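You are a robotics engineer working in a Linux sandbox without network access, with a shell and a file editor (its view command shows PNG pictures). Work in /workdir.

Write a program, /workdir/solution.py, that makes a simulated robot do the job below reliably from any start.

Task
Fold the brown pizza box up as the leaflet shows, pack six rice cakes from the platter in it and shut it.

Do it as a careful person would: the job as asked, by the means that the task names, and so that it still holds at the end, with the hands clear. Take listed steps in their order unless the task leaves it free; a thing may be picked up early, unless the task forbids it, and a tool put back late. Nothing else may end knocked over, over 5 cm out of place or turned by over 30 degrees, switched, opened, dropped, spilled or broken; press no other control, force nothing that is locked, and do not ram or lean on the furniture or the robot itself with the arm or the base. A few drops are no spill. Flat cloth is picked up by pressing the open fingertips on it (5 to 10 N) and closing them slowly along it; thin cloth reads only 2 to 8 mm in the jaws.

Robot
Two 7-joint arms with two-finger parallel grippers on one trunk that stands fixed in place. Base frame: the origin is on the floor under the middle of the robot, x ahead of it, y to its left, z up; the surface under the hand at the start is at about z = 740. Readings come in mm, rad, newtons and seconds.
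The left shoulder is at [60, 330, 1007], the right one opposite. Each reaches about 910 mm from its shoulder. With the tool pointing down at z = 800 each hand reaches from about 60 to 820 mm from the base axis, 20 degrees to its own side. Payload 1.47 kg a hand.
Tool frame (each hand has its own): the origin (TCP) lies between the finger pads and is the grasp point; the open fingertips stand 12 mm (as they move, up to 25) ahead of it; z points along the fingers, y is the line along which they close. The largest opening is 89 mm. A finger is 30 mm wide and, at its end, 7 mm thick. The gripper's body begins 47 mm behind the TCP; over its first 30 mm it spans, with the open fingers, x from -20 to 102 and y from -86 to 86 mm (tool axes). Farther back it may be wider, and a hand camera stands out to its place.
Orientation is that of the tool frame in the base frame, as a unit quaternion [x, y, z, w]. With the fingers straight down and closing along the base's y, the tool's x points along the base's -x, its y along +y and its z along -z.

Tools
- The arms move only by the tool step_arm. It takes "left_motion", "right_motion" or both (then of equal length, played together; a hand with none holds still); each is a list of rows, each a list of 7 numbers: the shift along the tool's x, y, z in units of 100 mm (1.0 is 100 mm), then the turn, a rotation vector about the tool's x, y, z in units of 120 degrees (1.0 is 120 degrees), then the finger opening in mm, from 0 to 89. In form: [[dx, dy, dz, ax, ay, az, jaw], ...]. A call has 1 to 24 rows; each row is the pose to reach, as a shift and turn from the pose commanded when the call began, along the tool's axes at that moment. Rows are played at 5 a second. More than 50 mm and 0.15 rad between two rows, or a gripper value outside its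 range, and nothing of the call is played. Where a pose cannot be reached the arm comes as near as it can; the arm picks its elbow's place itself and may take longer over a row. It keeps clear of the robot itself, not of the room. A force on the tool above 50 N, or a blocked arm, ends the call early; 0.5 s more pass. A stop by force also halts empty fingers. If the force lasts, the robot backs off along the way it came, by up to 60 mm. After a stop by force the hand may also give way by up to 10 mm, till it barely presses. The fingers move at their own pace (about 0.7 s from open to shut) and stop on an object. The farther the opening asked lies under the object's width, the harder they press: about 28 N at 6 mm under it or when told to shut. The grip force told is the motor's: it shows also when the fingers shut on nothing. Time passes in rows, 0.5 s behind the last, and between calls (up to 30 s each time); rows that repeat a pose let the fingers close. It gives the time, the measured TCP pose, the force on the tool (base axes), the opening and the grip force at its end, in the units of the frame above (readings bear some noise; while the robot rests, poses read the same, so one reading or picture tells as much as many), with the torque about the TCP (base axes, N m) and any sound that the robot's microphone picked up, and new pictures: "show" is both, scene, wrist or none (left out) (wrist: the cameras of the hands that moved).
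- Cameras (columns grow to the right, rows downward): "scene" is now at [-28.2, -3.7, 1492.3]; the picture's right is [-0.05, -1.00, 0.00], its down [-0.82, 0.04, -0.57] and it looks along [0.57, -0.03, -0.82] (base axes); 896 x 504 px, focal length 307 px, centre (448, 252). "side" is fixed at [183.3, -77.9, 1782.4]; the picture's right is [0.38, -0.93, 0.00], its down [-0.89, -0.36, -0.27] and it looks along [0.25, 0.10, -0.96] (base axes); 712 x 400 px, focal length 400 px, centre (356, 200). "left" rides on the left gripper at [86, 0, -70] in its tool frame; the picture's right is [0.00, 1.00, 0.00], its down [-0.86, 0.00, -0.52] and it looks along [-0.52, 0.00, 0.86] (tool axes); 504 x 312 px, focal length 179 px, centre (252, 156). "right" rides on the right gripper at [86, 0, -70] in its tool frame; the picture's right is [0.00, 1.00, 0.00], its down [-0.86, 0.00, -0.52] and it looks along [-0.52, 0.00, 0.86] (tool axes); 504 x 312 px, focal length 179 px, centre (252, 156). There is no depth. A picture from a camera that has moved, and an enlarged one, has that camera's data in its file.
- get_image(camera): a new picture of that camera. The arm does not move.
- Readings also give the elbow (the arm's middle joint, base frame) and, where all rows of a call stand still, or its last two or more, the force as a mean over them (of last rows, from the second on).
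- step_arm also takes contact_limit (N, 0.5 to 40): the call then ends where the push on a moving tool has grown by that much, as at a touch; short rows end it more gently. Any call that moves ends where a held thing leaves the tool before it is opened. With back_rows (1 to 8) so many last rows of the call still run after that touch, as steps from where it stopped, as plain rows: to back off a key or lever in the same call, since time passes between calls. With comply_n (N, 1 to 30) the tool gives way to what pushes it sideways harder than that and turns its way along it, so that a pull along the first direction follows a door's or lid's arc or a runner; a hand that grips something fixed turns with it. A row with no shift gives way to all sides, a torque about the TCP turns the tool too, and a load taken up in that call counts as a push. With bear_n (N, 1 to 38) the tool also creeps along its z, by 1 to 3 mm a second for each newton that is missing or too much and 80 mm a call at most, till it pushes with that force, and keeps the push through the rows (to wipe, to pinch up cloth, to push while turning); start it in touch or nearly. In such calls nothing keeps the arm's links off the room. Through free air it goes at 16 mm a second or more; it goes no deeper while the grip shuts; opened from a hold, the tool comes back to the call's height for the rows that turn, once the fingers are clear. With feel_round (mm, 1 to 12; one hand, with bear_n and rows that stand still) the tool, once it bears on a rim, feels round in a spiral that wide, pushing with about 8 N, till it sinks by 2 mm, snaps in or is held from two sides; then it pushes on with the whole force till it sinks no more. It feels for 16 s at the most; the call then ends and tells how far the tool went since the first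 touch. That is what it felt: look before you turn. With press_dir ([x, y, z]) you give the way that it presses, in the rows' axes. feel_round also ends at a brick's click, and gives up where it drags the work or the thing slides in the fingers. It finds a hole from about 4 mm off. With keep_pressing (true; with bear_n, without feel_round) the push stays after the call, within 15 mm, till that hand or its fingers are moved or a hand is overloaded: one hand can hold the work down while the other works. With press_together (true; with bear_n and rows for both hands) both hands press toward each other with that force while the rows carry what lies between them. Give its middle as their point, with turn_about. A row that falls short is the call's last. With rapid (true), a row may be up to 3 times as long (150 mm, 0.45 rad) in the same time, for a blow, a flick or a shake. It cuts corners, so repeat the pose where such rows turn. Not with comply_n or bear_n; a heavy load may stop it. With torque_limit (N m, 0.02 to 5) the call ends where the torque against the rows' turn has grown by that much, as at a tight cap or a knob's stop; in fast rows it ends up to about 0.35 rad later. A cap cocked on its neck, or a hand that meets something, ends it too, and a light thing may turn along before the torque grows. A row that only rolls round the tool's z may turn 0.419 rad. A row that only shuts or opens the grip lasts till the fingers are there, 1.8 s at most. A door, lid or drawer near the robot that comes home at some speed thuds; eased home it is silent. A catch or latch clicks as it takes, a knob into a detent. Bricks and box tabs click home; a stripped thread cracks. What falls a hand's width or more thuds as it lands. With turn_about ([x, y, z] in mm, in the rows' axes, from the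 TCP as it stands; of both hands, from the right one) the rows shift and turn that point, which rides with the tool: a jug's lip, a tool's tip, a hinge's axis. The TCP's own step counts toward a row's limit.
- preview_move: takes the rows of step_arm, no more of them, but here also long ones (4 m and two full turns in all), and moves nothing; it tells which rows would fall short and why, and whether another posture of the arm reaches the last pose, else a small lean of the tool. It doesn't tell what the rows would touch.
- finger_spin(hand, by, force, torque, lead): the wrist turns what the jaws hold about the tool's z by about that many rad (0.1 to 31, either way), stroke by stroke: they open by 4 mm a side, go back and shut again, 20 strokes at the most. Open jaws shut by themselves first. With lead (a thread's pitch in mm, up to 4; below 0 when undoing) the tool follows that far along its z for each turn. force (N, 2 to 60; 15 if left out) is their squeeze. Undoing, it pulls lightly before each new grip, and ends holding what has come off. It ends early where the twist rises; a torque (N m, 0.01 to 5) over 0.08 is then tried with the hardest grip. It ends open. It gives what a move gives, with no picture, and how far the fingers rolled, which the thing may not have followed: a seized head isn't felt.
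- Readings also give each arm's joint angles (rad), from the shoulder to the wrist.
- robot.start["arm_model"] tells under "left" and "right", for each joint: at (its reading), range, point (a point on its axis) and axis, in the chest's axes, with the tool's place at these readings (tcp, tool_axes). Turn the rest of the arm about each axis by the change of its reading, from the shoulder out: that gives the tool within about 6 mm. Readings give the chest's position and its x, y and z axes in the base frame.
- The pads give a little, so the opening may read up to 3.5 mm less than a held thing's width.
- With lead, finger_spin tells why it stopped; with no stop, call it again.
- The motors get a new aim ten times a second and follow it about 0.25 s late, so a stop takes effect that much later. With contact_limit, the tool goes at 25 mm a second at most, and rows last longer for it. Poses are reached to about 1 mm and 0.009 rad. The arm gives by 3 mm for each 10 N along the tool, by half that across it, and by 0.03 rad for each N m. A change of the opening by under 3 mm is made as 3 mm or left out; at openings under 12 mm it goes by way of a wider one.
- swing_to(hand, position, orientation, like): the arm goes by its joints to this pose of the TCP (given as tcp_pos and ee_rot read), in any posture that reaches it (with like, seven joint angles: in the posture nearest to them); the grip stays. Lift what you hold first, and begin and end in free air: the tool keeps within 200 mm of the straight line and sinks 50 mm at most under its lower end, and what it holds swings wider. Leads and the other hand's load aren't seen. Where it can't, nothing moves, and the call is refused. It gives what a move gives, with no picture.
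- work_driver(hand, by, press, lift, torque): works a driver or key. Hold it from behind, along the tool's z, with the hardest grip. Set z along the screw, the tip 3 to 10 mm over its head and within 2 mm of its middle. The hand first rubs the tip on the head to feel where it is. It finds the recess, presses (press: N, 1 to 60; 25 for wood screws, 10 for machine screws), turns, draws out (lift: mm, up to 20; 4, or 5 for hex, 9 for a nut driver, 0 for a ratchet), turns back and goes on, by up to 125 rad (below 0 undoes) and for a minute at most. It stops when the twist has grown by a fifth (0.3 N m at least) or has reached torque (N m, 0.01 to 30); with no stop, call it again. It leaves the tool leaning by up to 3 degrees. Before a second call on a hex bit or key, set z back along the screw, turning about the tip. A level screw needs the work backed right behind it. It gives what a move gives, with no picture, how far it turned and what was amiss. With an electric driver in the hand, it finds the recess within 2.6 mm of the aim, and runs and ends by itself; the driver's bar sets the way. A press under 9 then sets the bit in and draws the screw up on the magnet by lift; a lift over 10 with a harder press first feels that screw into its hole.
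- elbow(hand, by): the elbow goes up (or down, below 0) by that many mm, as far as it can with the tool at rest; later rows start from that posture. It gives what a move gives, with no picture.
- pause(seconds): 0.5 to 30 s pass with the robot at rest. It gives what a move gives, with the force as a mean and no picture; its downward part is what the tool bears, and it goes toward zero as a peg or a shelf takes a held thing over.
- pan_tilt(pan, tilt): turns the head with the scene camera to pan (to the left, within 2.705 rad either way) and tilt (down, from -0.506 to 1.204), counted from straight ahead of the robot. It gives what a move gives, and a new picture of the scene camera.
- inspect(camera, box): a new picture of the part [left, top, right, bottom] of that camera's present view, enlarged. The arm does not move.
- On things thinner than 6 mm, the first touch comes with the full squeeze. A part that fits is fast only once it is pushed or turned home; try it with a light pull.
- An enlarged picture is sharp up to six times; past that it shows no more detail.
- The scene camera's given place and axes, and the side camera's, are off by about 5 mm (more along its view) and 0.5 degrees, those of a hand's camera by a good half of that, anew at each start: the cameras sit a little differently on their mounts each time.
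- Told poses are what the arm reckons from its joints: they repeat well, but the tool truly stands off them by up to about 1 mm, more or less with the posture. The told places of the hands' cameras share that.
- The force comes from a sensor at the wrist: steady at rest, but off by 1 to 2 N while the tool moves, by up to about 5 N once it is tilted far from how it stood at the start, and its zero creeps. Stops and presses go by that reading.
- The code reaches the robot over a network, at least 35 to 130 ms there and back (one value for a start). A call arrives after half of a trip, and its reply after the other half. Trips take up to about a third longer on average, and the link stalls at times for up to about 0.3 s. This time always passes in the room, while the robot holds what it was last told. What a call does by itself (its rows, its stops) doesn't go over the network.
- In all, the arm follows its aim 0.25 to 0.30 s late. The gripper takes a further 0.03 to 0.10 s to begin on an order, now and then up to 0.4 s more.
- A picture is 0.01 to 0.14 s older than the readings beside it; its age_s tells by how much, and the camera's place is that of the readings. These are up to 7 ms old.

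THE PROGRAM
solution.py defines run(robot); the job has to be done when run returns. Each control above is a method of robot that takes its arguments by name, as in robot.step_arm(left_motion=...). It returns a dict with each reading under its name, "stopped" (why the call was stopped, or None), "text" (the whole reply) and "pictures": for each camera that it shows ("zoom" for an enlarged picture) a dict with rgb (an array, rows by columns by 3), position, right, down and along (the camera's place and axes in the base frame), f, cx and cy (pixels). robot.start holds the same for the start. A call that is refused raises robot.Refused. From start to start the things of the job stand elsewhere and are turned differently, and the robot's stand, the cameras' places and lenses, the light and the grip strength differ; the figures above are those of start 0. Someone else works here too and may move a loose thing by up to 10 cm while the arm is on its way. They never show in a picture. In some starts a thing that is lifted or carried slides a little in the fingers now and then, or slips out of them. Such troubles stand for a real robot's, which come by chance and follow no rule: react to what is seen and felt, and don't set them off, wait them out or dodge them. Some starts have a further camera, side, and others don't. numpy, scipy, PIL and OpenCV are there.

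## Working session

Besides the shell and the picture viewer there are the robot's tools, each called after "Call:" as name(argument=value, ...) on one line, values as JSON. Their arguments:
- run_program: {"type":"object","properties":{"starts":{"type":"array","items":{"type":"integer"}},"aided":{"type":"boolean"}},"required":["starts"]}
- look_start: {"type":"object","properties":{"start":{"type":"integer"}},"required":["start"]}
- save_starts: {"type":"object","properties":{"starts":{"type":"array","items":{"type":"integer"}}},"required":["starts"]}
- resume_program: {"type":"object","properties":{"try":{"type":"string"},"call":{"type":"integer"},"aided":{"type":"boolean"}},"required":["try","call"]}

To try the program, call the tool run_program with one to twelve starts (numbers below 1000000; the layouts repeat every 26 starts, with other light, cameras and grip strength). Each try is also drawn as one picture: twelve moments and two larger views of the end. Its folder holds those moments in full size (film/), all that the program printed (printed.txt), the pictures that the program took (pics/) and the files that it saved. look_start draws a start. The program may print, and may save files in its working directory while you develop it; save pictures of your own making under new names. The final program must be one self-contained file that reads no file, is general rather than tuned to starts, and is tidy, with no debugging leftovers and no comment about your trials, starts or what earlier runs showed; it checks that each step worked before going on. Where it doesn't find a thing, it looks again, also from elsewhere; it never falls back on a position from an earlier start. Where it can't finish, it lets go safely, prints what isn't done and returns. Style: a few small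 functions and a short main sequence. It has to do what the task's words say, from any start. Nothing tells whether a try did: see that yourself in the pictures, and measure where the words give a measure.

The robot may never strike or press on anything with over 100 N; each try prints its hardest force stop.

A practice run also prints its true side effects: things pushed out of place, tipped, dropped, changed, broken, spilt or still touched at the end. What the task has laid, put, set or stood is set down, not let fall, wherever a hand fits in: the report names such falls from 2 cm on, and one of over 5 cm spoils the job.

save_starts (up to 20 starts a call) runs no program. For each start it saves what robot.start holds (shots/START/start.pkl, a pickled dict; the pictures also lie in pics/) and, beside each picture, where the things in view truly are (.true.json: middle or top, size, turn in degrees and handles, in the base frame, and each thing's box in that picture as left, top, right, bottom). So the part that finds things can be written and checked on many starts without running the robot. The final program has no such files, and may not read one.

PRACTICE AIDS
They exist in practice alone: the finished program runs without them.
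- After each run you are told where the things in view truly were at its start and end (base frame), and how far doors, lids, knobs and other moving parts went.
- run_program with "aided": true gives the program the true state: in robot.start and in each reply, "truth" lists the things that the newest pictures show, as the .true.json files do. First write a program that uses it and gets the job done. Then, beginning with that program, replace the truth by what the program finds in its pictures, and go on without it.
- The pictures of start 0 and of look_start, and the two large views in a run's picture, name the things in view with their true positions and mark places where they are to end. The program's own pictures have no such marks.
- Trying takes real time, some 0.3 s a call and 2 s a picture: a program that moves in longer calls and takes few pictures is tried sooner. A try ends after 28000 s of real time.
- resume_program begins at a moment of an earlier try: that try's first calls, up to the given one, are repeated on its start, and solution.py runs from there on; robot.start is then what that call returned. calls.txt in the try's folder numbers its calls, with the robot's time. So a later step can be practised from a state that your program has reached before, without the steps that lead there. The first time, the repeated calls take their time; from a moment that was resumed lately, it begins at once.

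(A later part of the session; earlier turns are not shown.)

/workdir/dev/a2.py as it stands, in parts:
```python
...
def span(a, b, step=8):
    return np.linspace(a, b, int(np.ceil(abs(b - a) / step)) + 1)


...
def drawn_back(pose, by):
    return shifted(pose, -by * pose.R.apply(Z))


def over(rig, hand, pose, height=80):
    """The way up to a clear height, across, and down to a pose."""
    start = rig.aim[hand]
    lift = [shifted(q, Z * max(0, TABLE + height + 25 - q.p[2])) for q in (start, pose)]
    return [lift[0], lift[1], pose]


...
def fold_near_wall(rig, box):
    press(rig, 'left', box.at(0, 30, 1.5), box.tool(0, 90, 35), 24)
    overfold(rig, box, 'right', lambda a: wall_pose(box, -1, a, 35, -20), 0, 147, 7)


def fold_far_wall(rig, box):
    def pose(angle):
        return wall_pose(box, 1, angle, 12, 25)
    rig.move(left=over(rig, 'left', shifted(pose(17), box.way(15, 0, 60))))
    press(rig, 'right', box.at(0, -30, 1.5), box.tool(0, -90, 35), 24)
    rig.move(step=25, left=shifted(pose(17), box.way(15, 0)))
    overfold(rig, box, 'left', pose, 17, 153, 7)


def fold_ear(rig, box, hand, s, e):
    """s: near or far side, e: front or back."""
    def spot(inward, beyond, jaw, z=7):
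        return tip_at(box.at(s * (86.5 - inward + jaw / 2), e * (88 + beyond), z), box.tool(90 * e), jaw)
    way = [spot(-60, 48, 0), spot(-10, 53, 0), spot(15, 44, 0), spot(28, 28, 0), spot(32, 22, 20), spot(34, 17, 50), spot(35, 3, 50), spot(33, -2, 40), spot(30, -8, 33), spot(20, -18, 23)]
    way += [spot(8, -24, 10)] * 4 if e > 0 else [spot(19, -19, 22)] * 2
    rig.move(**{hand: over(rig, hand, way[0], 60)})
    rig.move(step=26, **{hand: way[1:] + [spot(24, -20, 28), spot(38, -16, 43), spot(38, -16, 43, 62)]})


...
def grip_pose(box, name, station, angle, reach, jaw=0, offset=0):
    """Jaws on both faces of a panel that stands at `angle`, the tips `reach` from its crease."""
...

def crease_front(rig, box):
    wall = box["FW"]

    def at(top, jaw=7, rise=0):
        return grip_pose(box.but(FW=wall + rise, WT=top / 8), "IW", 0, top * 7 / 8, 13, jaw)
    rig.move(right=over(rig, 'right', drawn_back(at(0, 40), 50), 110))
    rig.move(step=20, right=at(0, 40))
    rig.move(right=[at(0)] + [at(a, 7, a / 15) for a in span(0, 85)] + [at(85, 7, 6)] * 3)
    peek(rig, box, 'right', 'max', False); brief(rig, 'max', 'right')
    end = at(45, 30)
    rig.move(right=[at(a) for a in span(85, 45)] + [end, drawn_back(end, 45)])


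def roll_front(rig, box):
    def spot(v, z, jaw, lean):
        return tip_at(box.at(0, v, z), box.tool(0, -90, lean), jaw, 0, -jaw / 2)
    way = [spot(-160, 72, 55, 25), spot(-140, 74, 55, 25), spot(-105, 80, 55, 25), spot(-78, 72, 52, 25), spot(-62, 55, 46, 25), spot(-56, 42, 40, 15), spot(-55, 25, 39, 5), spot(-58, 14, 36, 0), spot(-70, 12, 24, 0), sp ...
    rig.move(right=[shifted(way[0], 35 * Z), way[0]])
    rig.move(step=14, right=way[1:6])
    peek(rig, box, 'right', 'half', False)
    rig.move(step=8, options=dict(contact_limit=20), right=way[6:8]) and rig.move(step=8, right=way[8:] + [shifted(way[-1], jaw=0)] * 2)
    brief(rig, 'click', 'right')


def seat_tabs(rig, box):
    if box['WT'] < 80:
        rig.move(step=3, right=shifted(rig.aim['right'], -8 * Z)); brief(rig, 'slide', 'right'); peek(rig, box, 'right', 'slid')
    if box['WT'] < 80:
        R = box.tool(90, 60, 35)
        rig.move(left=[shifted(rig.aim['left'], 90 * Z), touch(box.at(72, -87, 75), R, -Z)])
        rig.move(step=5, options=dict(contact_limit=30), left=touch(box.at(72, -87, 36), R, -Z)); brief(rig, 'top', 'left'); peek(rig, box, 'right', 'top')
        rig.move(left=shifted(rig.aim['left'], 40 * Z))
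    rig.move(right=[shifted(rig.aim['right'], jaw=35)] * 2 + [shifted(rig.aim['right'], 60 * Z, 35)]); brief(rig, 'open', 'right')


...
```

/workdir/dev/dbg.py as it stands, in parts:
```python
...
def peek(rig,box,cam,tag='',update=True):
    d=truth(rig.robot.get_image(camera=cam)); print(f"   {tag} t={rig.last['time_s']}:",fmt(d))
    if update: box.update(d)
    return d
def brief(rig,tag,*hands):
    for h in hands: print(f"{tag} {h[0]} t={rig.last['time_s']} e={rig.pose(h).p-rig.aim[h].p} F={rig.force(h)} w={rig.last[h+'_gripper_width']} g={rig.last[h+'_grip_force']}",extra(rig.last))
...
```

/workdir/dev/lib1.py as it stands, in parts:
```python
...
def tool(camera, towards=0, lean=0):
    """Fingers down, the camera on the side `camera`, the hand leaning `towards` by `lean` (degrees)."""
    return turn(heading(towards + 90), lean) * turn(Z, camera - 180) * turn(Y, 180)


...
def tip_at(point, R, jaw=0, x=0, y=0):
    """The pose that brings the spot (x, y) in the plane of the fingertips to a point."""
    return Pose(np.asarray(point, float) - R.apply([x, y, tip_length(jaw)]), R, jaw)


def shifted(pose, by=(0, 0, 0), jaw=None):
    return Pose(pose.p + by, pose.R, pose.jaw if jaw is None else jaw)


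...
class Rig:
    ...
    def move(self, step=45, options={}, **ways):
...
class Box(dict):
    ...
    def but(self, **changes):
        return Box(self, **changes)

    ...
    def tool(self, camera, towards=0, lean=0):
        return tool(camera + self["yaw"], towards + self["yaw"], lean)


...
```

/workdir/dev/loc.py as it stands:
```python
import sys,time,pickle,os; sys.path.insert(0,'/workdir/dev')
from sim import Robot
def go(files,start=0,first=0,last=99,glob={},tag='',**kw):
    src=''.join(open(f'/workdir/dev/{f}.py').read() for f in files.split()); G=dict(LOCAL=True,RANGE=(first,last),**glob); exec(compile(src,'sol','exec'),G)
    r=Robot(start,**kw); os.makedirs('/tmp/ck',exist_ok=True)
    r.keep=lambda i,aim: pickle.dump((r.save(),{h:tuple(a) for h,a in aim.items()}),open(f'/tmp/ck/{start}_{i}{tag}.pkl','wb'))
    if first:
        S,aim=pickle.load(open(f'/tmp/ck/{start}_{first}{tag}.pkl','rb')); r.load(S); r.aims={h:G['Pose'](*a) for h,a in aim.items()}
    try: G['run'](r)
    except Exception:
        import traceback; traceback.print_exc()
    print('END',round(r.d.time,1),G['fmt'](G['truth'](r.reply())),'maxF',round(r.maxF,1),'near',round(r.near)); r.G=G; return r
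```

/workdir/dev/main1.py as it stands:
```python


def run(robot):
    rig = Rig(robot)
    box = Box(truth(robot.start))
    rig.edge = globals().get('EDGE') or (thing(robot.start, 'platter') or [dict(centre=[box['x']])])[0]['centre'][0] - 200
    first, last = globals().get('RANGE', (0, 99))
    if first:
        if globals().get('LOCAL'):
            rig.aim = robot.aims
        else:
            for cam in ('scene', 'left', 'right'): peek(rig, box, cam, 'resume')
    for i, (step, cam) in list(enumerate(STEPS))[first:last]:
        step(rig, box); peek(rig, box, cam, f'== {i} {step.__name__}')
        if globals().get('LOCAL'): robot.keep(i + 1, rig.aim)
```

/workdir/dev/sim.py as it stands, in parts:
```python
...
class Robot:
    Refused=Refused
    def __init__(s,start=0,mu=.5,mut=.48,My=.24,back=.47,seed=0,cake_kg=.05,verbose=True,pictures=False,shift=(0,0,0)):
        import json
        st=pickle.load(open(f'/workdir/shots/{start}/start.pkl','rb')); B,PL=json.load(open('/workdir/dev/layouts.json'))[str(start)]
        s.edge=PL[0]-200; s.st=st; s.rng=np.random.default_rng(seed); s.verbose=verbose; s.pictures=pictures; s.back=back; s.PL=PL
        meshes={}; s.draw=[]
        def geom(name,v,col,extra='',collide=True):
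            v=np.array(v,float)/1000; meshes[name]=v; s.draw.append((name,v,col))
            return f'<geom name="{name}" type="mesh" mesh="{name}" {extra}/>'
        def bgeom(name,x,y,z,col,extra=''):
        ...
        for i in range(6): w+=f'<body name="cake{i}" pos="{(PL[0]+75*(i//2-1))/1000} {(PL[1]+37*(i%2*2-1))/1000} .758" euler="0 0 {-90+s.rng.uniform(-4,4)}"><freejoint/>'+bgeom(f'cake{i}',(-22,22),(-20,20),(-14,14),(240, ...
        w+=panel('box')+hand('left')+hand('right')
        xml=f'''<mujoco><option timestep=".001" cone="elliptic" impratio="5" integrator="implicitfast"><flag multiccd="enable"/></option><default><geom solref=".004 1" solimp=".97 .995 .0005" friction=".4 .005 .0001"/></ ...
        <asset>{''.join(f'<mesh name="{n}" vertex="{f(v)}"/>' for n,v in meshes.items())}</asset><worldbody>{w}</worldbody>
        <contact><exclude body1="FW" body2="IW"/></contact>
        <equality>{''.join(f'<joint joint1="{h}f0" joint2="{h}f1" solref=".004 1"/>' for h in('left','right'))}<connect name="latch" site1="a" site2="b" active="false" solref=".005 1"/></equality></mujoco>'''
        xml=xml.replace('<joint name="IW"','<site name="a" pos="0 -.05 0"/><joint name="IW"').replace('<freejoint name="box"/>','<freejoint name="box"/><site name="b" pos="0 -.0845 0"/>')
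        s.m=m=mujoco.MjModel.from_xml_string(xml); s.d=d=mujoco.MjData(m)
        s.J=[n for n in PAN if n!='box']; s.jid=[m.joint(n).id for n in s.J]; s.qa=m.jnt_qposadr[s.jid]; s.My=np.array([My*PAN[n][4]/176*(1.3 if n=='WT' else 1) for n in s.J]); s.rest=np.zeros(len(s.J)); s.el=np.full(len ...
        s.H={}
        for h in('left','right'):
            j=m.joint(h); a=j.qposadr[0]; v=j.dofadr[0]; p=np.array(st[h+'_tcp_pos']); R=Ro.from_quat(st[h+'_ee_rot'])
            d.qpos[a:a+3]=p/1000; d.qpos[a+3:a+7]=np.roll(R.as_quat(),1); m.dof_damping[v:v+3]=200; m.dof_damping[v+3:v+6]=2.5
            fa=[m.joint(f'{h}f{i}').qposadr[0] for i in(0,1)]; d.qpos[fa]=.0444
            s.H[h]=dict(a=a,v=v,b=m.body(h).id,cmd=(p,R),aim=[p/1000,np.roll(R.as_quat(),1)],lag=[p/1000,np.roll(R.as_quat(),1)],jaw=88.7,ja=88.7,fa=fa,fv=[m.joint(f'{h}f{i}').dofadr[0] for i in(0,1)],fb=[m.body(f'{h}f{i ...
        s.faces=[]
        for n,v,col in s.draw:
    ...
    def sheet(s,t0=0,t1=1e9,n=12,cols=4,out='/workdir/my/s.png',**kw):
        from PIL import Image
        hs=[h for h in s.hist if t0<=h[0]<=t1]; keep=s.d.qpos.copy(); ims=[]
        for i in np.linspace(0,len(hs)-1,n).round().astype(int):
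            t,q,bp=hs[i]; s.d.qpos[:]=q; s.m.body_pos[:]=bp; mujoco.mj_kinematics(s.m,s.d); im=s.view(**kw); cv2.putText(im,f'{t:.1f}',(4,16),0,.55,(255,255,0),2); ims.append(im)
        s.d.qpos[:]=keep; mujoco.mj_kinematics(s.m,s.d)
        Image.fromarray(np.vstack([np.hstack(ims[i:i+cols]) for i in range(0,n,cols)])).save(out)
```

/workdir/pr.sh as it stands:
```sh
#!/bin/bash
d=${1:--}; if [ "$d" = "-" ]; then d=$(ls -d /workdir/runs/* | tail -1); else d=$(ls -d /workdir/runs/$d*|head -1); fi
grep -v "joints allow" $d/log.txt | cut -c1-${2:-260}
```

View /workdir/my/leaf.png

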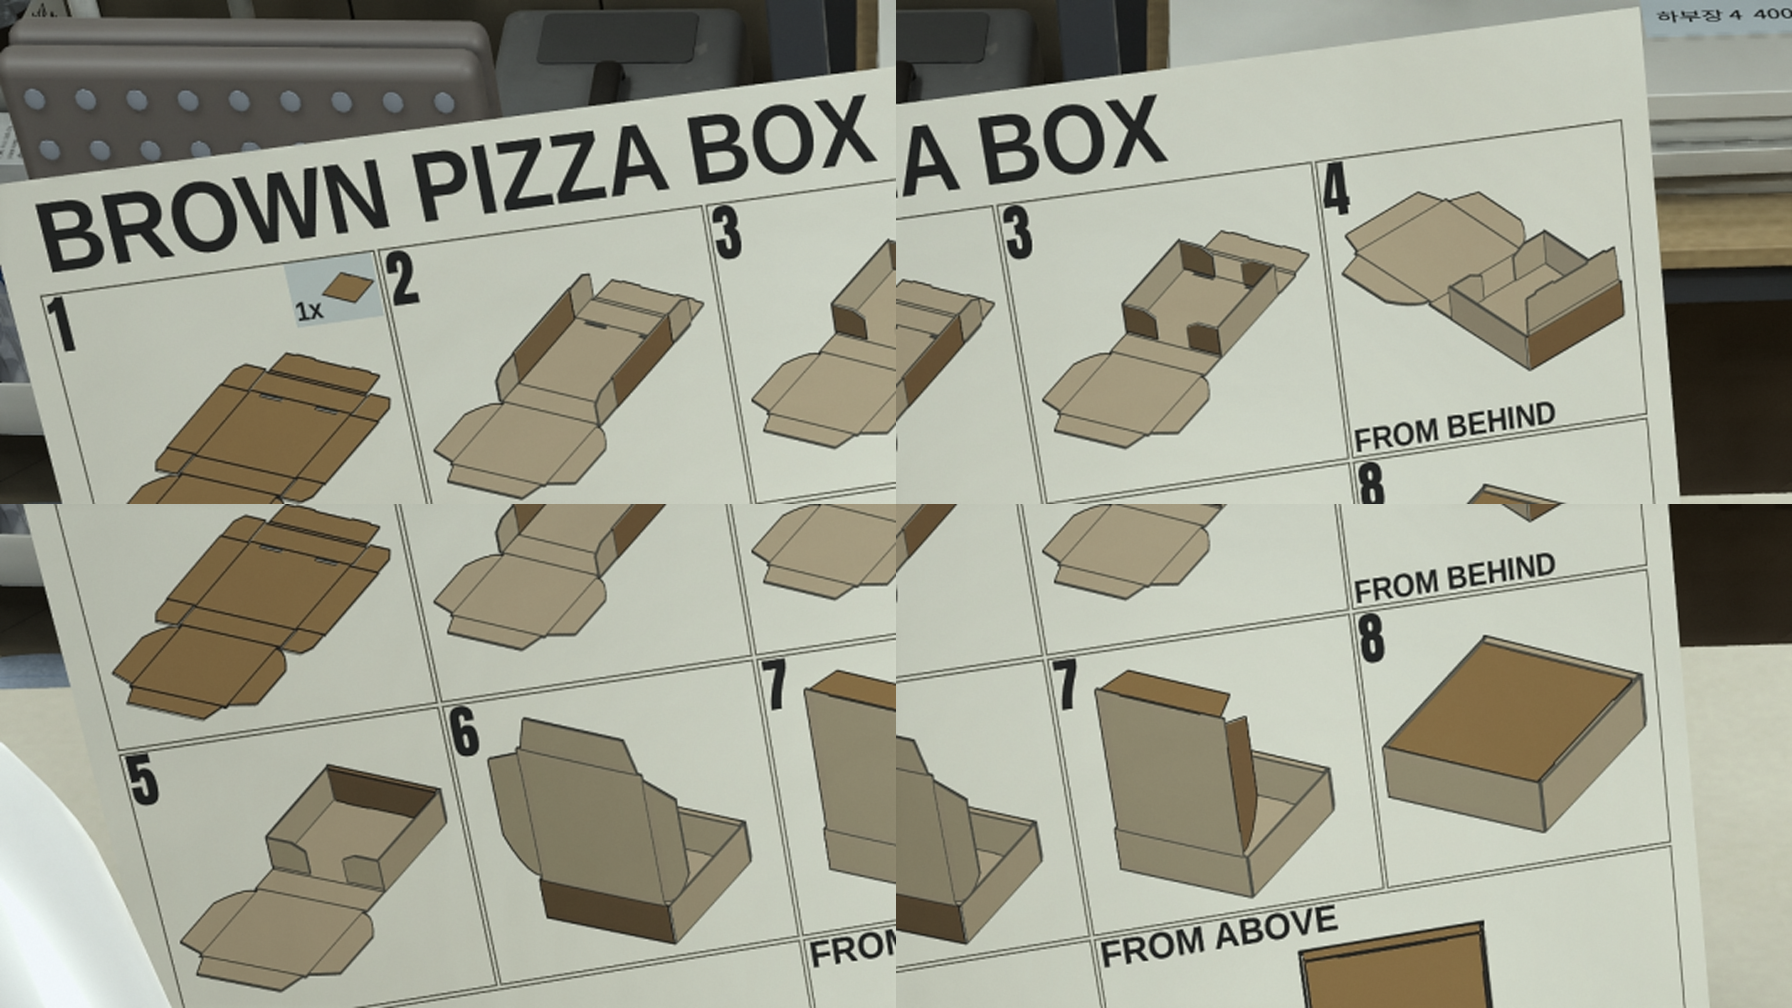

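```bash
cd /workdir; ./pr.sh 016_start2; ls runs/016_start2; cat runs/016_start2/calls.txt | cut -c1-100 | head -70
```

```text
   == 0 pull t=13.6: x=493 y=116 yaw=0.0
press left [-7.   2.9 18.7]
   tilted t=23.5: x=516 y=114 yaw=0.0 tilt=40 fS=39 nS=5 BW=13
   == 1 start_far_wall t=27.8: x=498 y=114 yaw=0.0 fS=13
press left [-7.2  3.3 21.4]
   wall max 148 t=36.9: x=503 y=114 yaw=1.0 nS=143 nBE=-17 nFE=-17 fS=13
max r t=36.9 e=[-5.3  1.6  6.2] F=[-11.9  -6.2  13.9] w=0.0 g=22.2 
   wall held 3 t=40.5: x=503 y=114 yaw=1.0 nS=147 nBE=-28 nFE=-28 fS=13
max r t=40.5 e=[-4.2  1.4  4.7] F=[-7.3 -2.7  8.4] w=0.0 g=22.0 
   wall rest t=42.6: x=503 y=114 yaw=1.0 nS=83 nFE=-11 nBE=-11 fS=13
   wall max 148 t=45.1: x=504 y=115 yaw=1.0 nS=146 nBE=-26 nFE=-26 fS=13
max r t=45.1 e=[-4.8  0.5  4.2] F=[-10.2  -5.9  11.4] w=0.0 g=22.0 
   wall held 15 t=60.7: x=505 y=115 yaw=1.0 nS=149 nFE=-40 nBE=-40 fS=13
max r t=60.7 e=[-2.8  0.7  2.5] F=[-6.3 -2.5  7.4] w=0.0 g=21.7 
   wall rest t=62.6: x=505 y=115 yaw=1.0 nS=89 nFE=-20 nBE=-20 fS=13
   == 2 fold_near_wall t=63.5: x=505 y=115 yaw=1.0 nS=89 nFE=-20 nBE=-20 fS=13
press right [-4.5 -4.9 16. ]
   wall max 160 t=74.8: x=502 y=118 yaw=2.0 fS=141 fBE=-11 fFE=-11 nS=89 nFE=-20
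max l t=74.8 e=[ 4.5 -0.9  9.8] F=[ 3.4  0.8 15. ] w=0.0 g=22.3 
   wall held 8 t=83.4: x=502 y=118 yaw=2.0 fS=146 fBE=-26 fFE=-26 nS=89 nFE=-20
max l t=83.4 e=[ 2.3 -1.   6.9] F=[ 1.9  0.6 12.2] w=0.0 g=22.1 
   wall rest t=85.5: x=502 y=118 yaw=2.0 fS=86 fBE=-11 nS=89 fFE=-11 nFE=-20
   == 3 fold_far_wall t=86.4: x=502 y=118 yaw=2.0 fS=86 fBE=-11 nS=89 fFE=-11 nFE=-20
   ear max t=94.0: x=502 y=118 yaw=2.0 fBE=172 fS=90 fFE=-11 nS=89 nFE=-20
   ear t=95.7: x=502 y=118 yaw=2.0 fBE=95 fS=77 nS=89 fFE=-11 nFE=-20
   ear max t=101.6: x=504 y=117 yaw=2.0 nBE=172 nS=88 fS=77 fFE=-11 nFE=-20
   ear t=103.3: x=504 y=117 yaw=2.0 nBE=94 nS=79 fS=77 fFE=-11 nFE=-20
   == 4 back_ears t=103.3: x=504 y=117 yaw=2.0 nBE=93 nS=79 fS=77 fFE=-11 nFE=-20
press left [-7.5  1.5 19.4]
   ear max t=117.8: x=504 y=116 yaw=2.0 fFE=153 fBE=93 fS=88 nBE=92 nS=79
   ear t=119.5: x=504 y=116 yaw=2.0 fBE=93 fFE=85 nBE=92 fS=75 nS=79
   ear max t=125.6: x=505 y=116 yaw=2.0 nFE=154 fBE=93 nBE=92 nS=87 fS=75
   ear t=127.3: x=505 y=116 yaw=2.0 fBE=93 nFE=86 nBE=92 nS=78 fS=75
   == 5 front_ears t=127.3: x=505 y=116 yaw=2.0 fBE=93 nFE=85 nBE=92 nS=78 fS=75
   fork t=132.0: x=505 y=116 yaw=2.0 fBE=93 nBE=92 nFE=84 fS=75
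SHORT/STOP [] stopped in row 4 (right hand): the held thing left the tool; the commanded pose is now the measured one [array([ 0.9, -1.4,  0.8])] 
   max t=136.9: x=505 y=125 yaw=1.0 nFE=84 fBE=93 nBE=92 IW=67 WT=16 FW=10 fS=75
max r t=136.9 e=[ 0.4  0.3 -0.2] F=[ 1.1 -1.4  0.9] w=7.8 g=1.9 
   raised t=140.4: x=504 y=125 yaw=0.0 nFE=84 fBE=93 nBE=92 IW=51 WT=10 FW=67 nS=78
max r t=140.4 e=[-0.3  0.6  0.8] F=[ 1.  -1.8  3.3] w=7.1 g=1.2 
   == 6 crease_front t=143.3: x=504 y=125 yaw=0.0 fBE=93 nBE=92 fS=75 IW=34 nFE=84 nS=78 WT=4
   half t=148.2: x=504 y=125 yaw=1.0 WT=15 IW=77 FW=92 fBE=93 nBE=92 nFE=100 fFE=112
SHORT/STOP ['right'] stopped in row 4 (right hand): the force on the tool changed by as much as was asked; the commanded pose now lies on the row's line, as far along as the tool got [array([ 2.6,  7.3, 31.5])] 
click r t=149.9 e=[0. 0. 0.] F=[ 1.2 -3.9  6.2] w=40.3 g=3.9 
   == 7 roll_front t=149.9: x=507 y=131 yaw=0.0 IW=80 WT=11 FW=93 fBE=93 nBE=92 nFE=105 fFE=107
calls.txt
film
film.png
log.txt
pics
printed.txt
solution.py
1 4.6 s swing_to
2 8.9 s swing_to
3 10.5 s step_arm
4 13.6 s step_arm
5 13.7 s get_image
6 16.1 s step_arm
7 17.3 s step_arm
8 18.1 s step_arm
9 20.8 s step_arm
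10 23.5 s step_arm
11 23.5 s get_image
12 26.4 s step_arm
13 27.8 s step_arm
14 27.8 s get_image
15 29.9 s step_arm
16 31.1 s step_arm
17 31.9 s step_arm
18 36.9 s step_arm
19 37.0 s get_image
20 40.5 s pause
21 40.6 s get_image
22 42.6 s step_arm
23 42.6 s get_image
24 45.1 s step_arm
25 45.1 s get_image
26 60.7 s pause
27 60.8 s get_image
28 62.6 s step_arm
29 62.6 s get_image
30 63.5 s step_arm
31 63.5 s get_image
32 65.8 s step_arm
33 67.8 s step_arm
34 69.0 s step_arm
35 69.8 s step_arm
36 74.8 s step_arm
37 74.9 s get_image
38 83.4 s pause
39 83.5 s get_image
40 85.5 s step_arm
41 85.6 s get_image
42 86.4 s step_arm
43 86.5 s get_image
44 89.9 s step_arm
45 94.0 s step_arm
46 94.1 s get_image
47 95.7 s step_arm
48 95.8 s get_image
49 98.0 s step_arm
50 101.6 s step_arm
51 101.7 s get_image
52 103.3 s step_arm
53 103.3 s get_image
54 103.4 s get_image
55 106.8 s step_arm
56 110.4 s step_arm
57 111.7 s step_arm
58 112.5 s step_arm
59 114.2 s step_arm
60 117.8 s step_arm
61 117.9 s get_image
62 119.5 s step_arm
63 119.6 s get_image
64 122.0 s step_arm
65 125.6 s step_arm
66 125.7 s get_image
67 127.3 s step_arm
68 127.3 s get_image
69 127.4 s get_image
70 130.8 s step_arm
```

```bash
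cd /workdir; (cat dev/lib1.py dev/dbg.py dev/a2.py; echo "RANGE=(0,9)"; cat dev/main1.py) > solution.py
```

```text
(no output)
```

Call:
run_program(starts=[2], aided=true)

```text
start 2: the program ran to its end; ended at 140 s after 64 calls; force stops 3, the hardest at 83 N; side effects: rice cake broken; gift box is still touched; gift box front is still touched; gift box roll is still touched; gift box inner is still touched; picture: runs/017_start2/film.png
truly, at the start (base frame, mm): brown pizza box middle [650.0, 116.0, 741.0], turned 0.0 degrees; rice cake middle [650.0, -168.0, 758.0], turned -94.0 degrees; brown pizza box inside top [650.0, 118.0, 743.0], turned 0.0 degrees; rice cake middle [725.0, -168.0, 758.0], turned -89.0 degrees; rice cake middle [575.0, -168.0, 758.0], turned -87.0 degrees; rice cake middle [575.0, -242.0, 758.0], turned -87.0 degrees; rice cake middle [650.0, -242.0, 758.0], turned -94.0 degrees; rice cake middle [725.0, -242.0, 758.0], turned -89.0 degrees; brown pizza box left side middle [538.0, 116.0, 741.0], turned to 0.0 degrees (shut 90.0, open 0.0); brown pizza box left back ear middle [539.0, 233.0, 741.0], turned to 0.0 degrees (shut 90.0, open 0.0); platter middle [650.0, -205.0, 746.0], turned -90.0 degrees; brown pizza box left front ear middle [538.0, -1.0, 741.0], turned to -0.0 degrees (shut 90.0, open 0.0); steel cup middle [430.0, -620.0, 779.0], turned 0.0 degrees; brown pizza box left lid wing middle [548.0, 348.0, 741.0], turned to 0.0 degrees (shut 90.0, open 0.0); brown pizza box back wall middle [650.0, 233.0, 741.0], turned to -0.0 degrees (shut 90.0, open 0.0); brown pizza box front wall middle [650.0, 0.0, 741.0], turned to -0.0 degrees (shut 90.0, open 0.0)
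truly, at the end (base frame, mm): brown pizza box middle [522.0, 161.0, 741.0], turned 4.0 degrees; rice cake middle [597.0, -144.0, 756.0], turned -91.0 degrees; brown pizza box inside top [522.0, 162.0, 743.0], turned 4.0 degrees; rice cake middle [731.0, -157.0, 758.0], turned -90.0 degrees; rice cake middle [656.0, -157.0, 758.0], turned -94.0 degrees; rice cake middle [593.0, -219.0, 758.0], turned -87.0 degrees; rice cake middle [656.0, -231.0, 758.0], turned -94.0 degrees; rice cake middle [731.0, -231.0, 758.0], turned -89.0 degrees; brown pizza box wall top middle [529.0, 66.0, 795.0], turned to 1.4 degrees (shut 90.0, open 0.0); brown pizza box inner wall middle [529.0, 66.0, 823.0], turned to 1.4 degrees (shut 90.0, open 0.0); brown pizza box front wall middle [529.0, 68.0, 767.0], turned to 86.5 degrees (shut 90.0, open 0.0); brown pizza box left front ear middle [464.0, 67.0, 773.0], turned to 88.5 degrees (shut 90.0, open 0.0); brown pizza box right front ear middle [592.0, 76.0, 773.0], turned to 88.6 degrees (shut 90.0, open 0.0); brown pizza box right back ear middle [581.0, 255.0, 772.0], turned to 85.5 degrees (shut 90.0, open 0.0); brown pizza box back wall middle [514.0, 277.0, 741.0], turned to 0.0 degrees (shut 90.0, open 0.0); brown pizza box left back ear middle [450.0, 246.0, 773.0], turned to 86.1 degrees (shut 90.0, open 0.0)
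truly, parts that move: brown pizza box left side turns from 90 (shut) to 0 (open) degrees: 0 at the start, 0 to 137.8 on the way, 76.6 at the end; brown pizza box left back ear turns from 90 (shut) to 0 (open) degrees: 0 at the start, -6.7 to 88.4 on the way, 86.1 at the end; brown pizza box left front ear turns from 90 (shut) to 0 (open) degrees: -0 at the start, -6.8 to 90.9 on the way, 88.5 at the end; brown pizza box left lid wing turns from 90 (shut) to 0 (open) degrees: 0 at the start, 0 to 0 on the way, 0 at the end; brown pizza box back wall turns from 90 (shut) to 0 (open) degrees: -0 at the start, -0.1 to 12.6 on the way, 0 at the end; brown pizza box front wall turns from 90 (shut) to 0 (open) degrees: -0 at the start, -0 to 90.7 on the way, 86.5 at the end; brown pizza box right back ear turns from 90 (shut) to 0 (open) degrees: 0 at the start, -16.5 to 86.3 on the way, 85.5 at the end; brown pizza box right side turns from 90 (shut) to 0 (open) degrees: 0 at the start, 0 to 142.1 on the way, 78.4 at the end
```

```bash
cd /workdir; ./pr.sh
```

```text
   == 0 pull t=13.8: x=500 y=116 yaw=0.0
press left [-5.9  1.5 19.1]
   == 1 start_far_wall t=29.4: x=513 y=114 yaw=1.0 fS=12
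press left [-7.2  2.8 21.1]
   held t=44.8: x=517 y=114 yaw=2.0 nS=138 nFE=-7 nBE=-7 fS=12
max r t=44.8 e=[-1.2  1.4  3.9] F=[-3.9 -1.3  5. ] w=0.0 g=22.3 
   == 2 fold_near_wall t=47.1: x=517 y=114 yaw=2.0 nS=81 fS=12
press right [-5.3 -6.7 22.8]
   held t=66.8: x=516 y=117 yaw=2.0 fS=142 fBE=-16 nS=81 fFE=-17
max l t=66.8 e=[4.1 0.7 5.4] F=[4.5 1.9 7.7] w=0.0 g=21.9 
   == 3 fold_far_wall t=69.2: x=516 y=117 yaw=2.0 fS=84 nS=81 fBE=-4 fFE=-4
   ear t=78.1: x=516 y=117 yaw=2.0 fBE=86 fS=84 nS=81 fFE=-4
   ear t=85.2: x=517 y=117 yaw=2.0 nBE=88 fS=84 nS=81 fFE=-4
   == 4 back_ears t=85.2: x=517 y=117 yaw=2.0 nBE=87 fS=84 nS=81 fFE=-4
press left [-9.   2.5 24.7]
   ear t=102.0: x=518 y=115 yaw=2.0 fFE=76 fBE=86 nBE=87 fS=84 nS=81
   ear t=108.9: x=520 y=116 yaw=2.0 nFE=76 fBE=86 nBE=87 nS=81 fS=84
   == 5 front_ears t=108.9: x=520 y=116 yaw=2.0 nFE=75 fBE=86 nBE=87 nS=81 fS=84
   raised t=117.1: x=525 y=116 yaw=4.0 fBE=86 nFE=91 nBE=87 IW=2 WT=3 fS=78 FW=91
   == 6 raise_front t=119.8: x=525 y=116 yaw=4.0 fBE=86 nBE=87 nFE=75 fS=78 nS=77
SHORT/STOP ['right'] stopped in row 17 (right hand): the force on the tool passed its limit at 83 N (the readings are from after the stop); the commanded pose is now the measured one [array([ 9. ,  4. , 70.9])] ['stops so far: 1, the hardest at 83 N']
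SHORT/STOP ['right'] stopped in row 4 (right hand): the force on the tool passed its limit at 80 N (the readings are from after the stop); the commanded pose is now the measured one [array([ 19.2, -34.3,  65.8])] ['stops so far: 2, the hardest at 83 N']
SHORT/STOP ['right'] stopped in row 3 (right hand): the force on the tool passed its limit at 65 N (the readings are from after the stop); the commanded pose is now the measured one [array([ 26.7, -63.3,  21.2])] ['stops so far: 3, the hardest at 83 N']
   max t=128.0: x=527 y=115 yaw=4.0 fBE=86 nBE=87 FW=43 fS=78 nS=77
max r t=128.0 e=[0. 0. 0.] F=[0.  0.7 4.9] w=8.1 g=0.1 ['stops so far: 3, the hardest at 83 N']
   == 7 crease_front t=132.5: x=523 y=154 yaw=4.0 fBE=86 nBE=86 fS=78 nS=77 FW=38
   half t=137.8: x=523 y=159 yaw=4.0 FW=77 nFE=86 fFE=86 fBE=86 nBE=86
SHORT/STOP ['right'] stopped in row 4 (right hand): the force on the tool changed by as much as was asked; the commanded pose now lies on the row's line, as far along as the tool got [array([-1. ,  5.2, 20.9])] ['stops so far: 3, the hardest at 83 N']
click r t=139.7 e=[0. 0. 0.] F=[ 1.1 -1.5  1.6] w=36.3 g=1.2 ['stops so far: 3, the hardest at 83 N']
   == 8 roll_front t=139.7: x=522 y=161 yaw=4.0 FW=86 nFE=88 fFE=89 fBE=86 nBE=86
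```

```bash
cd /workdir/dev; sed -i "s/My=.24,back=.47,/My=.24,wt=1.,back=.47,/; s/(1.3 if n=='WT' else 1)/(wt if n=='WT' else 1)/" sim.py; time python3 -c "
from loc import *
r=go('lib1 dbg a2 main1',2,0,7)"; cat ../runs/017_start2/calls.txt | sed -n 40,56p
```

```text
   == 0 pull t=11.7: x=502 y=118 yaw=-0.5
press left [ 0.   0.1 21.9]
   == 1 start_far_wall t=24.5: x=506 y=116 yaw=-0.2 fS=19
press left [-0.   0.5 25.6]
   held t=39.3: x=508 y=116 yaw=0.3 nS=134 fS=19 nFE=-5 nBE=-5
max r t=39.3 e=[-4.5 -0.1  5.1] F=[-11.1  -0.5  12.7] w=-1.0 g=17.8 
   == 2 fold_near_wall t=41.3: x=508 y=116 yaw=0.3 nS=81 fS=19
press right [-0.  -0.5 25.6]
   held t=59.0: x=506 y=116 yaw=0.6 nS=81 fS=136 fFE=-7 fBE=-7
max l t=59.0 e=[6.1 0.2 7.6] F=[15.1  0.4 18.9] w=-1.0 g=17.8 
   == 3 fold_far_wall t=61.2: x=506 y=116 yaw=0.6 nS=81 fS=82
   ear t=69.2: x=504 y=116 yaw=1.1 nS=81 fS=82 fBE=89
   ear t=76.2: x=506 y=115 yaw=0.7 nS=81 fS=82 nBE=89 fBE=89
   == 4 back_ears t=76.2: x=506 y=115 yaw=0.7 nS=81 fS=82 nBE=89 fBE=89
press left [-0.   0.5 23.3]
   ear t=90.2: x=505 y=115 yaw=0.3 nS=81 fS=82 fFE=78 nBE=89 fBE=89
   ear t=96.8: x=506 y=116 yaw=0.7 nS=81 fS=82 nFE=79 fFE=78 nBE=89 fBE=89
   == 5 front_ears t=96.8: x=506 y=116 yaw=0.7 nS=81 fS=82 nFE=79 fFE=78 nBE=89 fBE=89
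   raised t=104.1: x=512 y=116 yaw=3.7 nS=80 fS=81 nFE=90 fFE=90 nBE=89 fBE=89 FW=90 WT=3 IW=2
   == 6 raise_front t=105.9: x=512 y=116 yaw=3.8 nS=81 fS=82 nFE=79 fFE=78 nBE=89 fBE=89 FW=41
END 106.0 x=512 y=116 yaw=3.8 nS=81 fS=82 nFE=79 fFE=78 nBE=89 fBE=89 FW=41 maxF 44.7 near 25
40 94.5 s step_arm
41 95.3 s step_arm
42 97.0 s step_arm
43 102.0 s step_arm
44 102.1 s get_image
45 104.5 s step_arm
46 108.9 s step_arm
47 109.0 s get_image
48 109.0 s get_image
49 113.5 s step_arm
50 117.1 s step_arm
51 117.1 s get_image
52 119.8 s step_arm
53 119.8 s get_image
54 125.8 s step_arm
55 127.0 s step_arm
56 128.0 s step_arm
real	0m29.877s
user	0m29.692s
sys	0m0.152s
```

View /workdir/runs/017_start2/film.png

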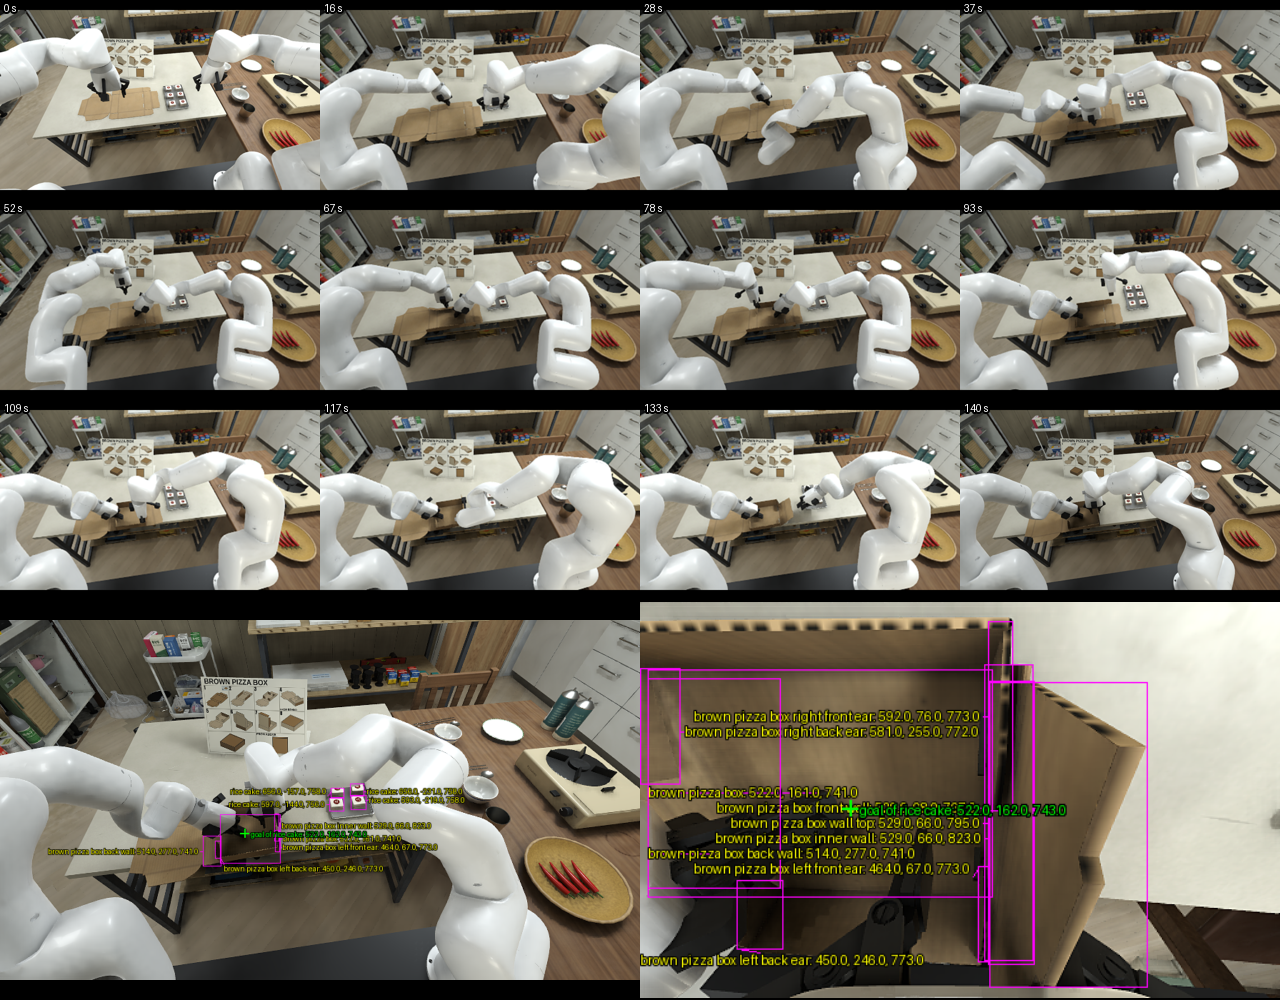

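```bash
cd /workdir/dev; python3 - <<'E'
import re
s=open('a2.py').read()
a=s.index('def crease_front'); b=s.index('def seat_tabs')
s=s[:a]+'''def crease_front(rig, box):
    def at(top, jaw=7):
        return grip_pose(box.but(WT=top), "WT", 0, 0, 0, jaw) if top is None else grip_pose(box, "WT", 0, top, min(1.5, top / 20 - 3), jaw)
    rig.move(right=over(rig, 'right', drawn_back(at(0, 30), 70), 110))
    rig.move(step=25, right=at(0, 30))
    rig.move(right=[at(0)] + [at(a) for a in span(0, 100)] + [at(100)] * 3)
    peek(rig, box, 'right', 'max', False); brief(rig, 'max', 'right')
    end = at(50, 24)
    rig.move(right=[at(a) for a in span(100, 50)] + [end, drawn_back(end, 70)])


def roll_front(rig, box):
    def spot(v, z, jaw, lean):
        return tip_at(box.at(0, v, z), box.tool(0, -90, lean), jaw, 0, -jaw / 2)
    way = [spot(-160, 72, 55, 25), spot(-140, 72, 55, 25), spot(-100, 78, 55, 25), spot(-75, 70, 55, 25), spot(-64, 55, 50, 25), spot(-58, 42, 44, 15), spot(-56, 25, 40, 5), spot(-58, 14, 36, 0), spot(-70, 12, 24, 0), spot(-83, 12, 10, 0)]
    rig.move(right=[shifted(way[0], 45 * Z), way[0]])
    for w in way[1:]:
        rig.move(step=10, right=w); peek(rig, box, 'right', 'roll', False); brief(rig, 'roll', 'right')
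    rig.move(right=[shifted(way[-1], jaw=0)] * 2)
    brief(rig, 'click', 'right')


'''+s[b:]
s=s.replace('''return grip_pose(box.but(WT=top), "WT", 0, 0, 0, jaw) if top is None else grip_pose''','return grip_pose')
s=s.replace('''way += [spot(8, -24, 10)] * 4 if e > 0 else [spot(19, -19, 22)] * 2''','''way += [spot(8, -24, 10)] * 3 + [spot(5, -24, 6)] * 4''')
s=s.replace("0, 147, 7)","0, 157, 7)").replace("17, 153, 7)","17, 161, 7)")
open('a2.py','w').write(s)
E
time python3 -c "
from loc import *
r=go('lib1 dbg a2 main1',2,2,9)
r.sheet(108,150,16,4,az=180,el=12,dist=700,at=(510,20,800))"
```

```text
press left [-0.   0.5 25.6]
   held t=39.5: x=510 y=116 yaw=0.4 nS=137 fS=19 nFE=-8 nBE=-9
max r t=39.5 e=[-6.5 -0.3  9. ] F=[-16.2  -0.7  22.4] w=-1.0 g=17.8 
   == 2 fold_near_wall t=41.8: x=510 y=116 yaw=0.5 nS=82 fS=19
press right [ 0.  -0.5 25.6]
   held t=59.6: x=506 y=116 yaw=0.8 nS=82 fS=139 fFE=-10 fBE=-11
max l t=59.6 e=[ 7.2  0.2 10.6] F=[18.   0.6 26.3] w=-1.0 g=17.8 
   == 3 fold_far_wall t=61.9: x=506 y=116 yaw=0.9 nS=82 fS=83
   ear t=70.5: x=505 y=116 yaw=1.4 nS=82 fS=84 fBE=92
   ear t=78.1: x=506 y=115 yaw=1.0 nS=82 fS=84 nBE=92 fBE=92
   == 4 back_ears t=78.1: x=506 y=115 yaw=1.0 nS=82 fS=84 nBE=92 fBE=92
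press left [-0.   0.5 23.3]
   ear t=93.1: x=505 y=116 yaw=0.2 nS=82 fS=84 fFE=92 nBE=92 fBE=92
   ear t=100.7: x=506 y=117 yaw=1.1 nS=82 fS=84 nFE=92 fFE=92 nBE=92 fBE=92
   == 5 front_ears t=100.7: x=506 y=117 yaw=1.1 nS=82 fS=84 nFE=92 fFE=92 nBE=92 fBE=92
   raised t=107.9: x=512 y=117 yaw=4.1 nS=82 fS=84 nFE=92 fFE=93 nBE=92 fBE=92 FW=91 WT=3
   == 6 raise_front t=109.8: x=512 y=117 yaw=4.2 nS=82 fS=84 nFE=92 fFE=92 nBE=92 fBE=92 FW=42
  [sim 117.2] hands 8 mm apart: leftbody rightbody
   max t=118.1: x=512 y=117 yaw=4.2 nS=82 fS=84 nFE=92 fFE=92 nBE=92 fBE=92 FW=42 WT=84 IW=12
max r t=118.1 e=[-0.1  0.1  2.8] F=[-0.1  0.3  7. ] w=7.3 g=2.7 
   == 7 crease_front t=121.0: x=512 y=117 yaw=4.2 nS=82 fS=84 nFE=92 fFE=92 nBE=92 fBE=92 FW=42 WT=44
   roll t=123.6: x=512 y=117 yaw=4.2 nS=82 fS=84 nFE=92 fFE=92 nBE=92 fBE=92 FW=43 WT=44
roll r t=123.6 e=[ 0.1 -0.1  0. ] F=[ 0.  -0.1  0. ] w=55.0 g=0 
   roll t=125.2: x=512 y=117 yaw=4.2 nS=82 fS=84 nFE=92 fFE=92 nBE=92 fBE=92 FW=64 WT=53 IW=3
roll r t=125.2 e=[ 0.1 -0.7  0. ] F=[ 0.1 -1.4  0.1] w=54.9 g=0 
   roll t=126.5: x=512 y=117 yaw=4.2 nS=82 fS=84 nFE=92 fFE=92 nBE=92 fBE=92 FW=78 WT=62 IW=5
roll r t=126.5 e=[ 0.  -0.9  0.6] F=[ 0.1 -2.1  1.6] w=54.9 g=0 
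   roll t=127.5: x=512 y=117 yaw=4.2 nS=84 fS=84 nFE=96 fFE=94 nBE=92 fBE=92 FW=82 WT=78 IW=10
roll r t=127.5 e=[ 0.1 -0.5  2.3] F=[ 0.1 -1.1  5.4] w=50.1 g=0.7 
   roll t=128.5: x=512 y=117 yaw=4.2 nS=91 fS=91 nFE=104 fFE=103 nBE=92 fBE=92 FW=88 WT=90 IW=12
roll r t=128.5 e=[ 0.1 -0.2  3.1] F=[ 0.  -0.4  7.6] w=44.1 g=0.8 
   roll t=129.6: x=512 y=117 yaw=4.2 nS=92 fS=92 nFE=98 fFE=98 nBE=92 fBE=92 FW=91 WT=87 IW=40
roll r t=129.6 e=[-0.   0.6  3.1] F=[-0.1  1.8  7.2] w=40.1 g=1.2 
   roll t=130.4: x=512 y=117 yaw=4.2 nS=90 fS=90 nFE=90 fFE=90 nBE=92 fBE=92 FW=89 WT=100 IW=40
roll r t=130.4 e=[0.  0.1 2.6] F=[-0.   0.3  6.1] w=36.2 g=2.1 
   roll t=131.3: x=512 y=117 yaw=4.2 nS=90 fS=90 nFE=89 fFE=89 nBE=92 fBE=92 FW=90 WT=102 IW=54
roll r t=131.3 e=[-0.1  1.1  2.5] F=[-0.2  2.5  6.1] w=24.4 g=3.2 
   roll t=132.1: x=512 y=117 yaw=4.2 nS=89 fS=89 nFE=89 fFE=89 nBE=92 fBE=92 FW=89 WT=95 IW=85
roll r t=132.1 e=[-0.   0.1  1.3] F=[-0.   0.1  3.2] w=10.4 g=3.6 ['sound: click']
click r t=133.2 e=[-0. -0.  1.] F=[-0.   0.4  2.6] w=9.7 g=24 
   == 8 roll_front t=133.2: x=512 y=117 yaw=4.2 nS=89 fS=89 nFE=90 fFE=90 nBE=92 fBE=92 FW=89 WT=95 IW=85
END 133.3 x=512 y=117 yaw=4.2 nS=89 fS=89 nFE=90 fFE=90 nBE=92 fBE=92 FW=89 WT=95 IW=85 maxF 32.0 near 0
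real	0m30.421s
user	0m30.499s
sys	0m0.088s
```

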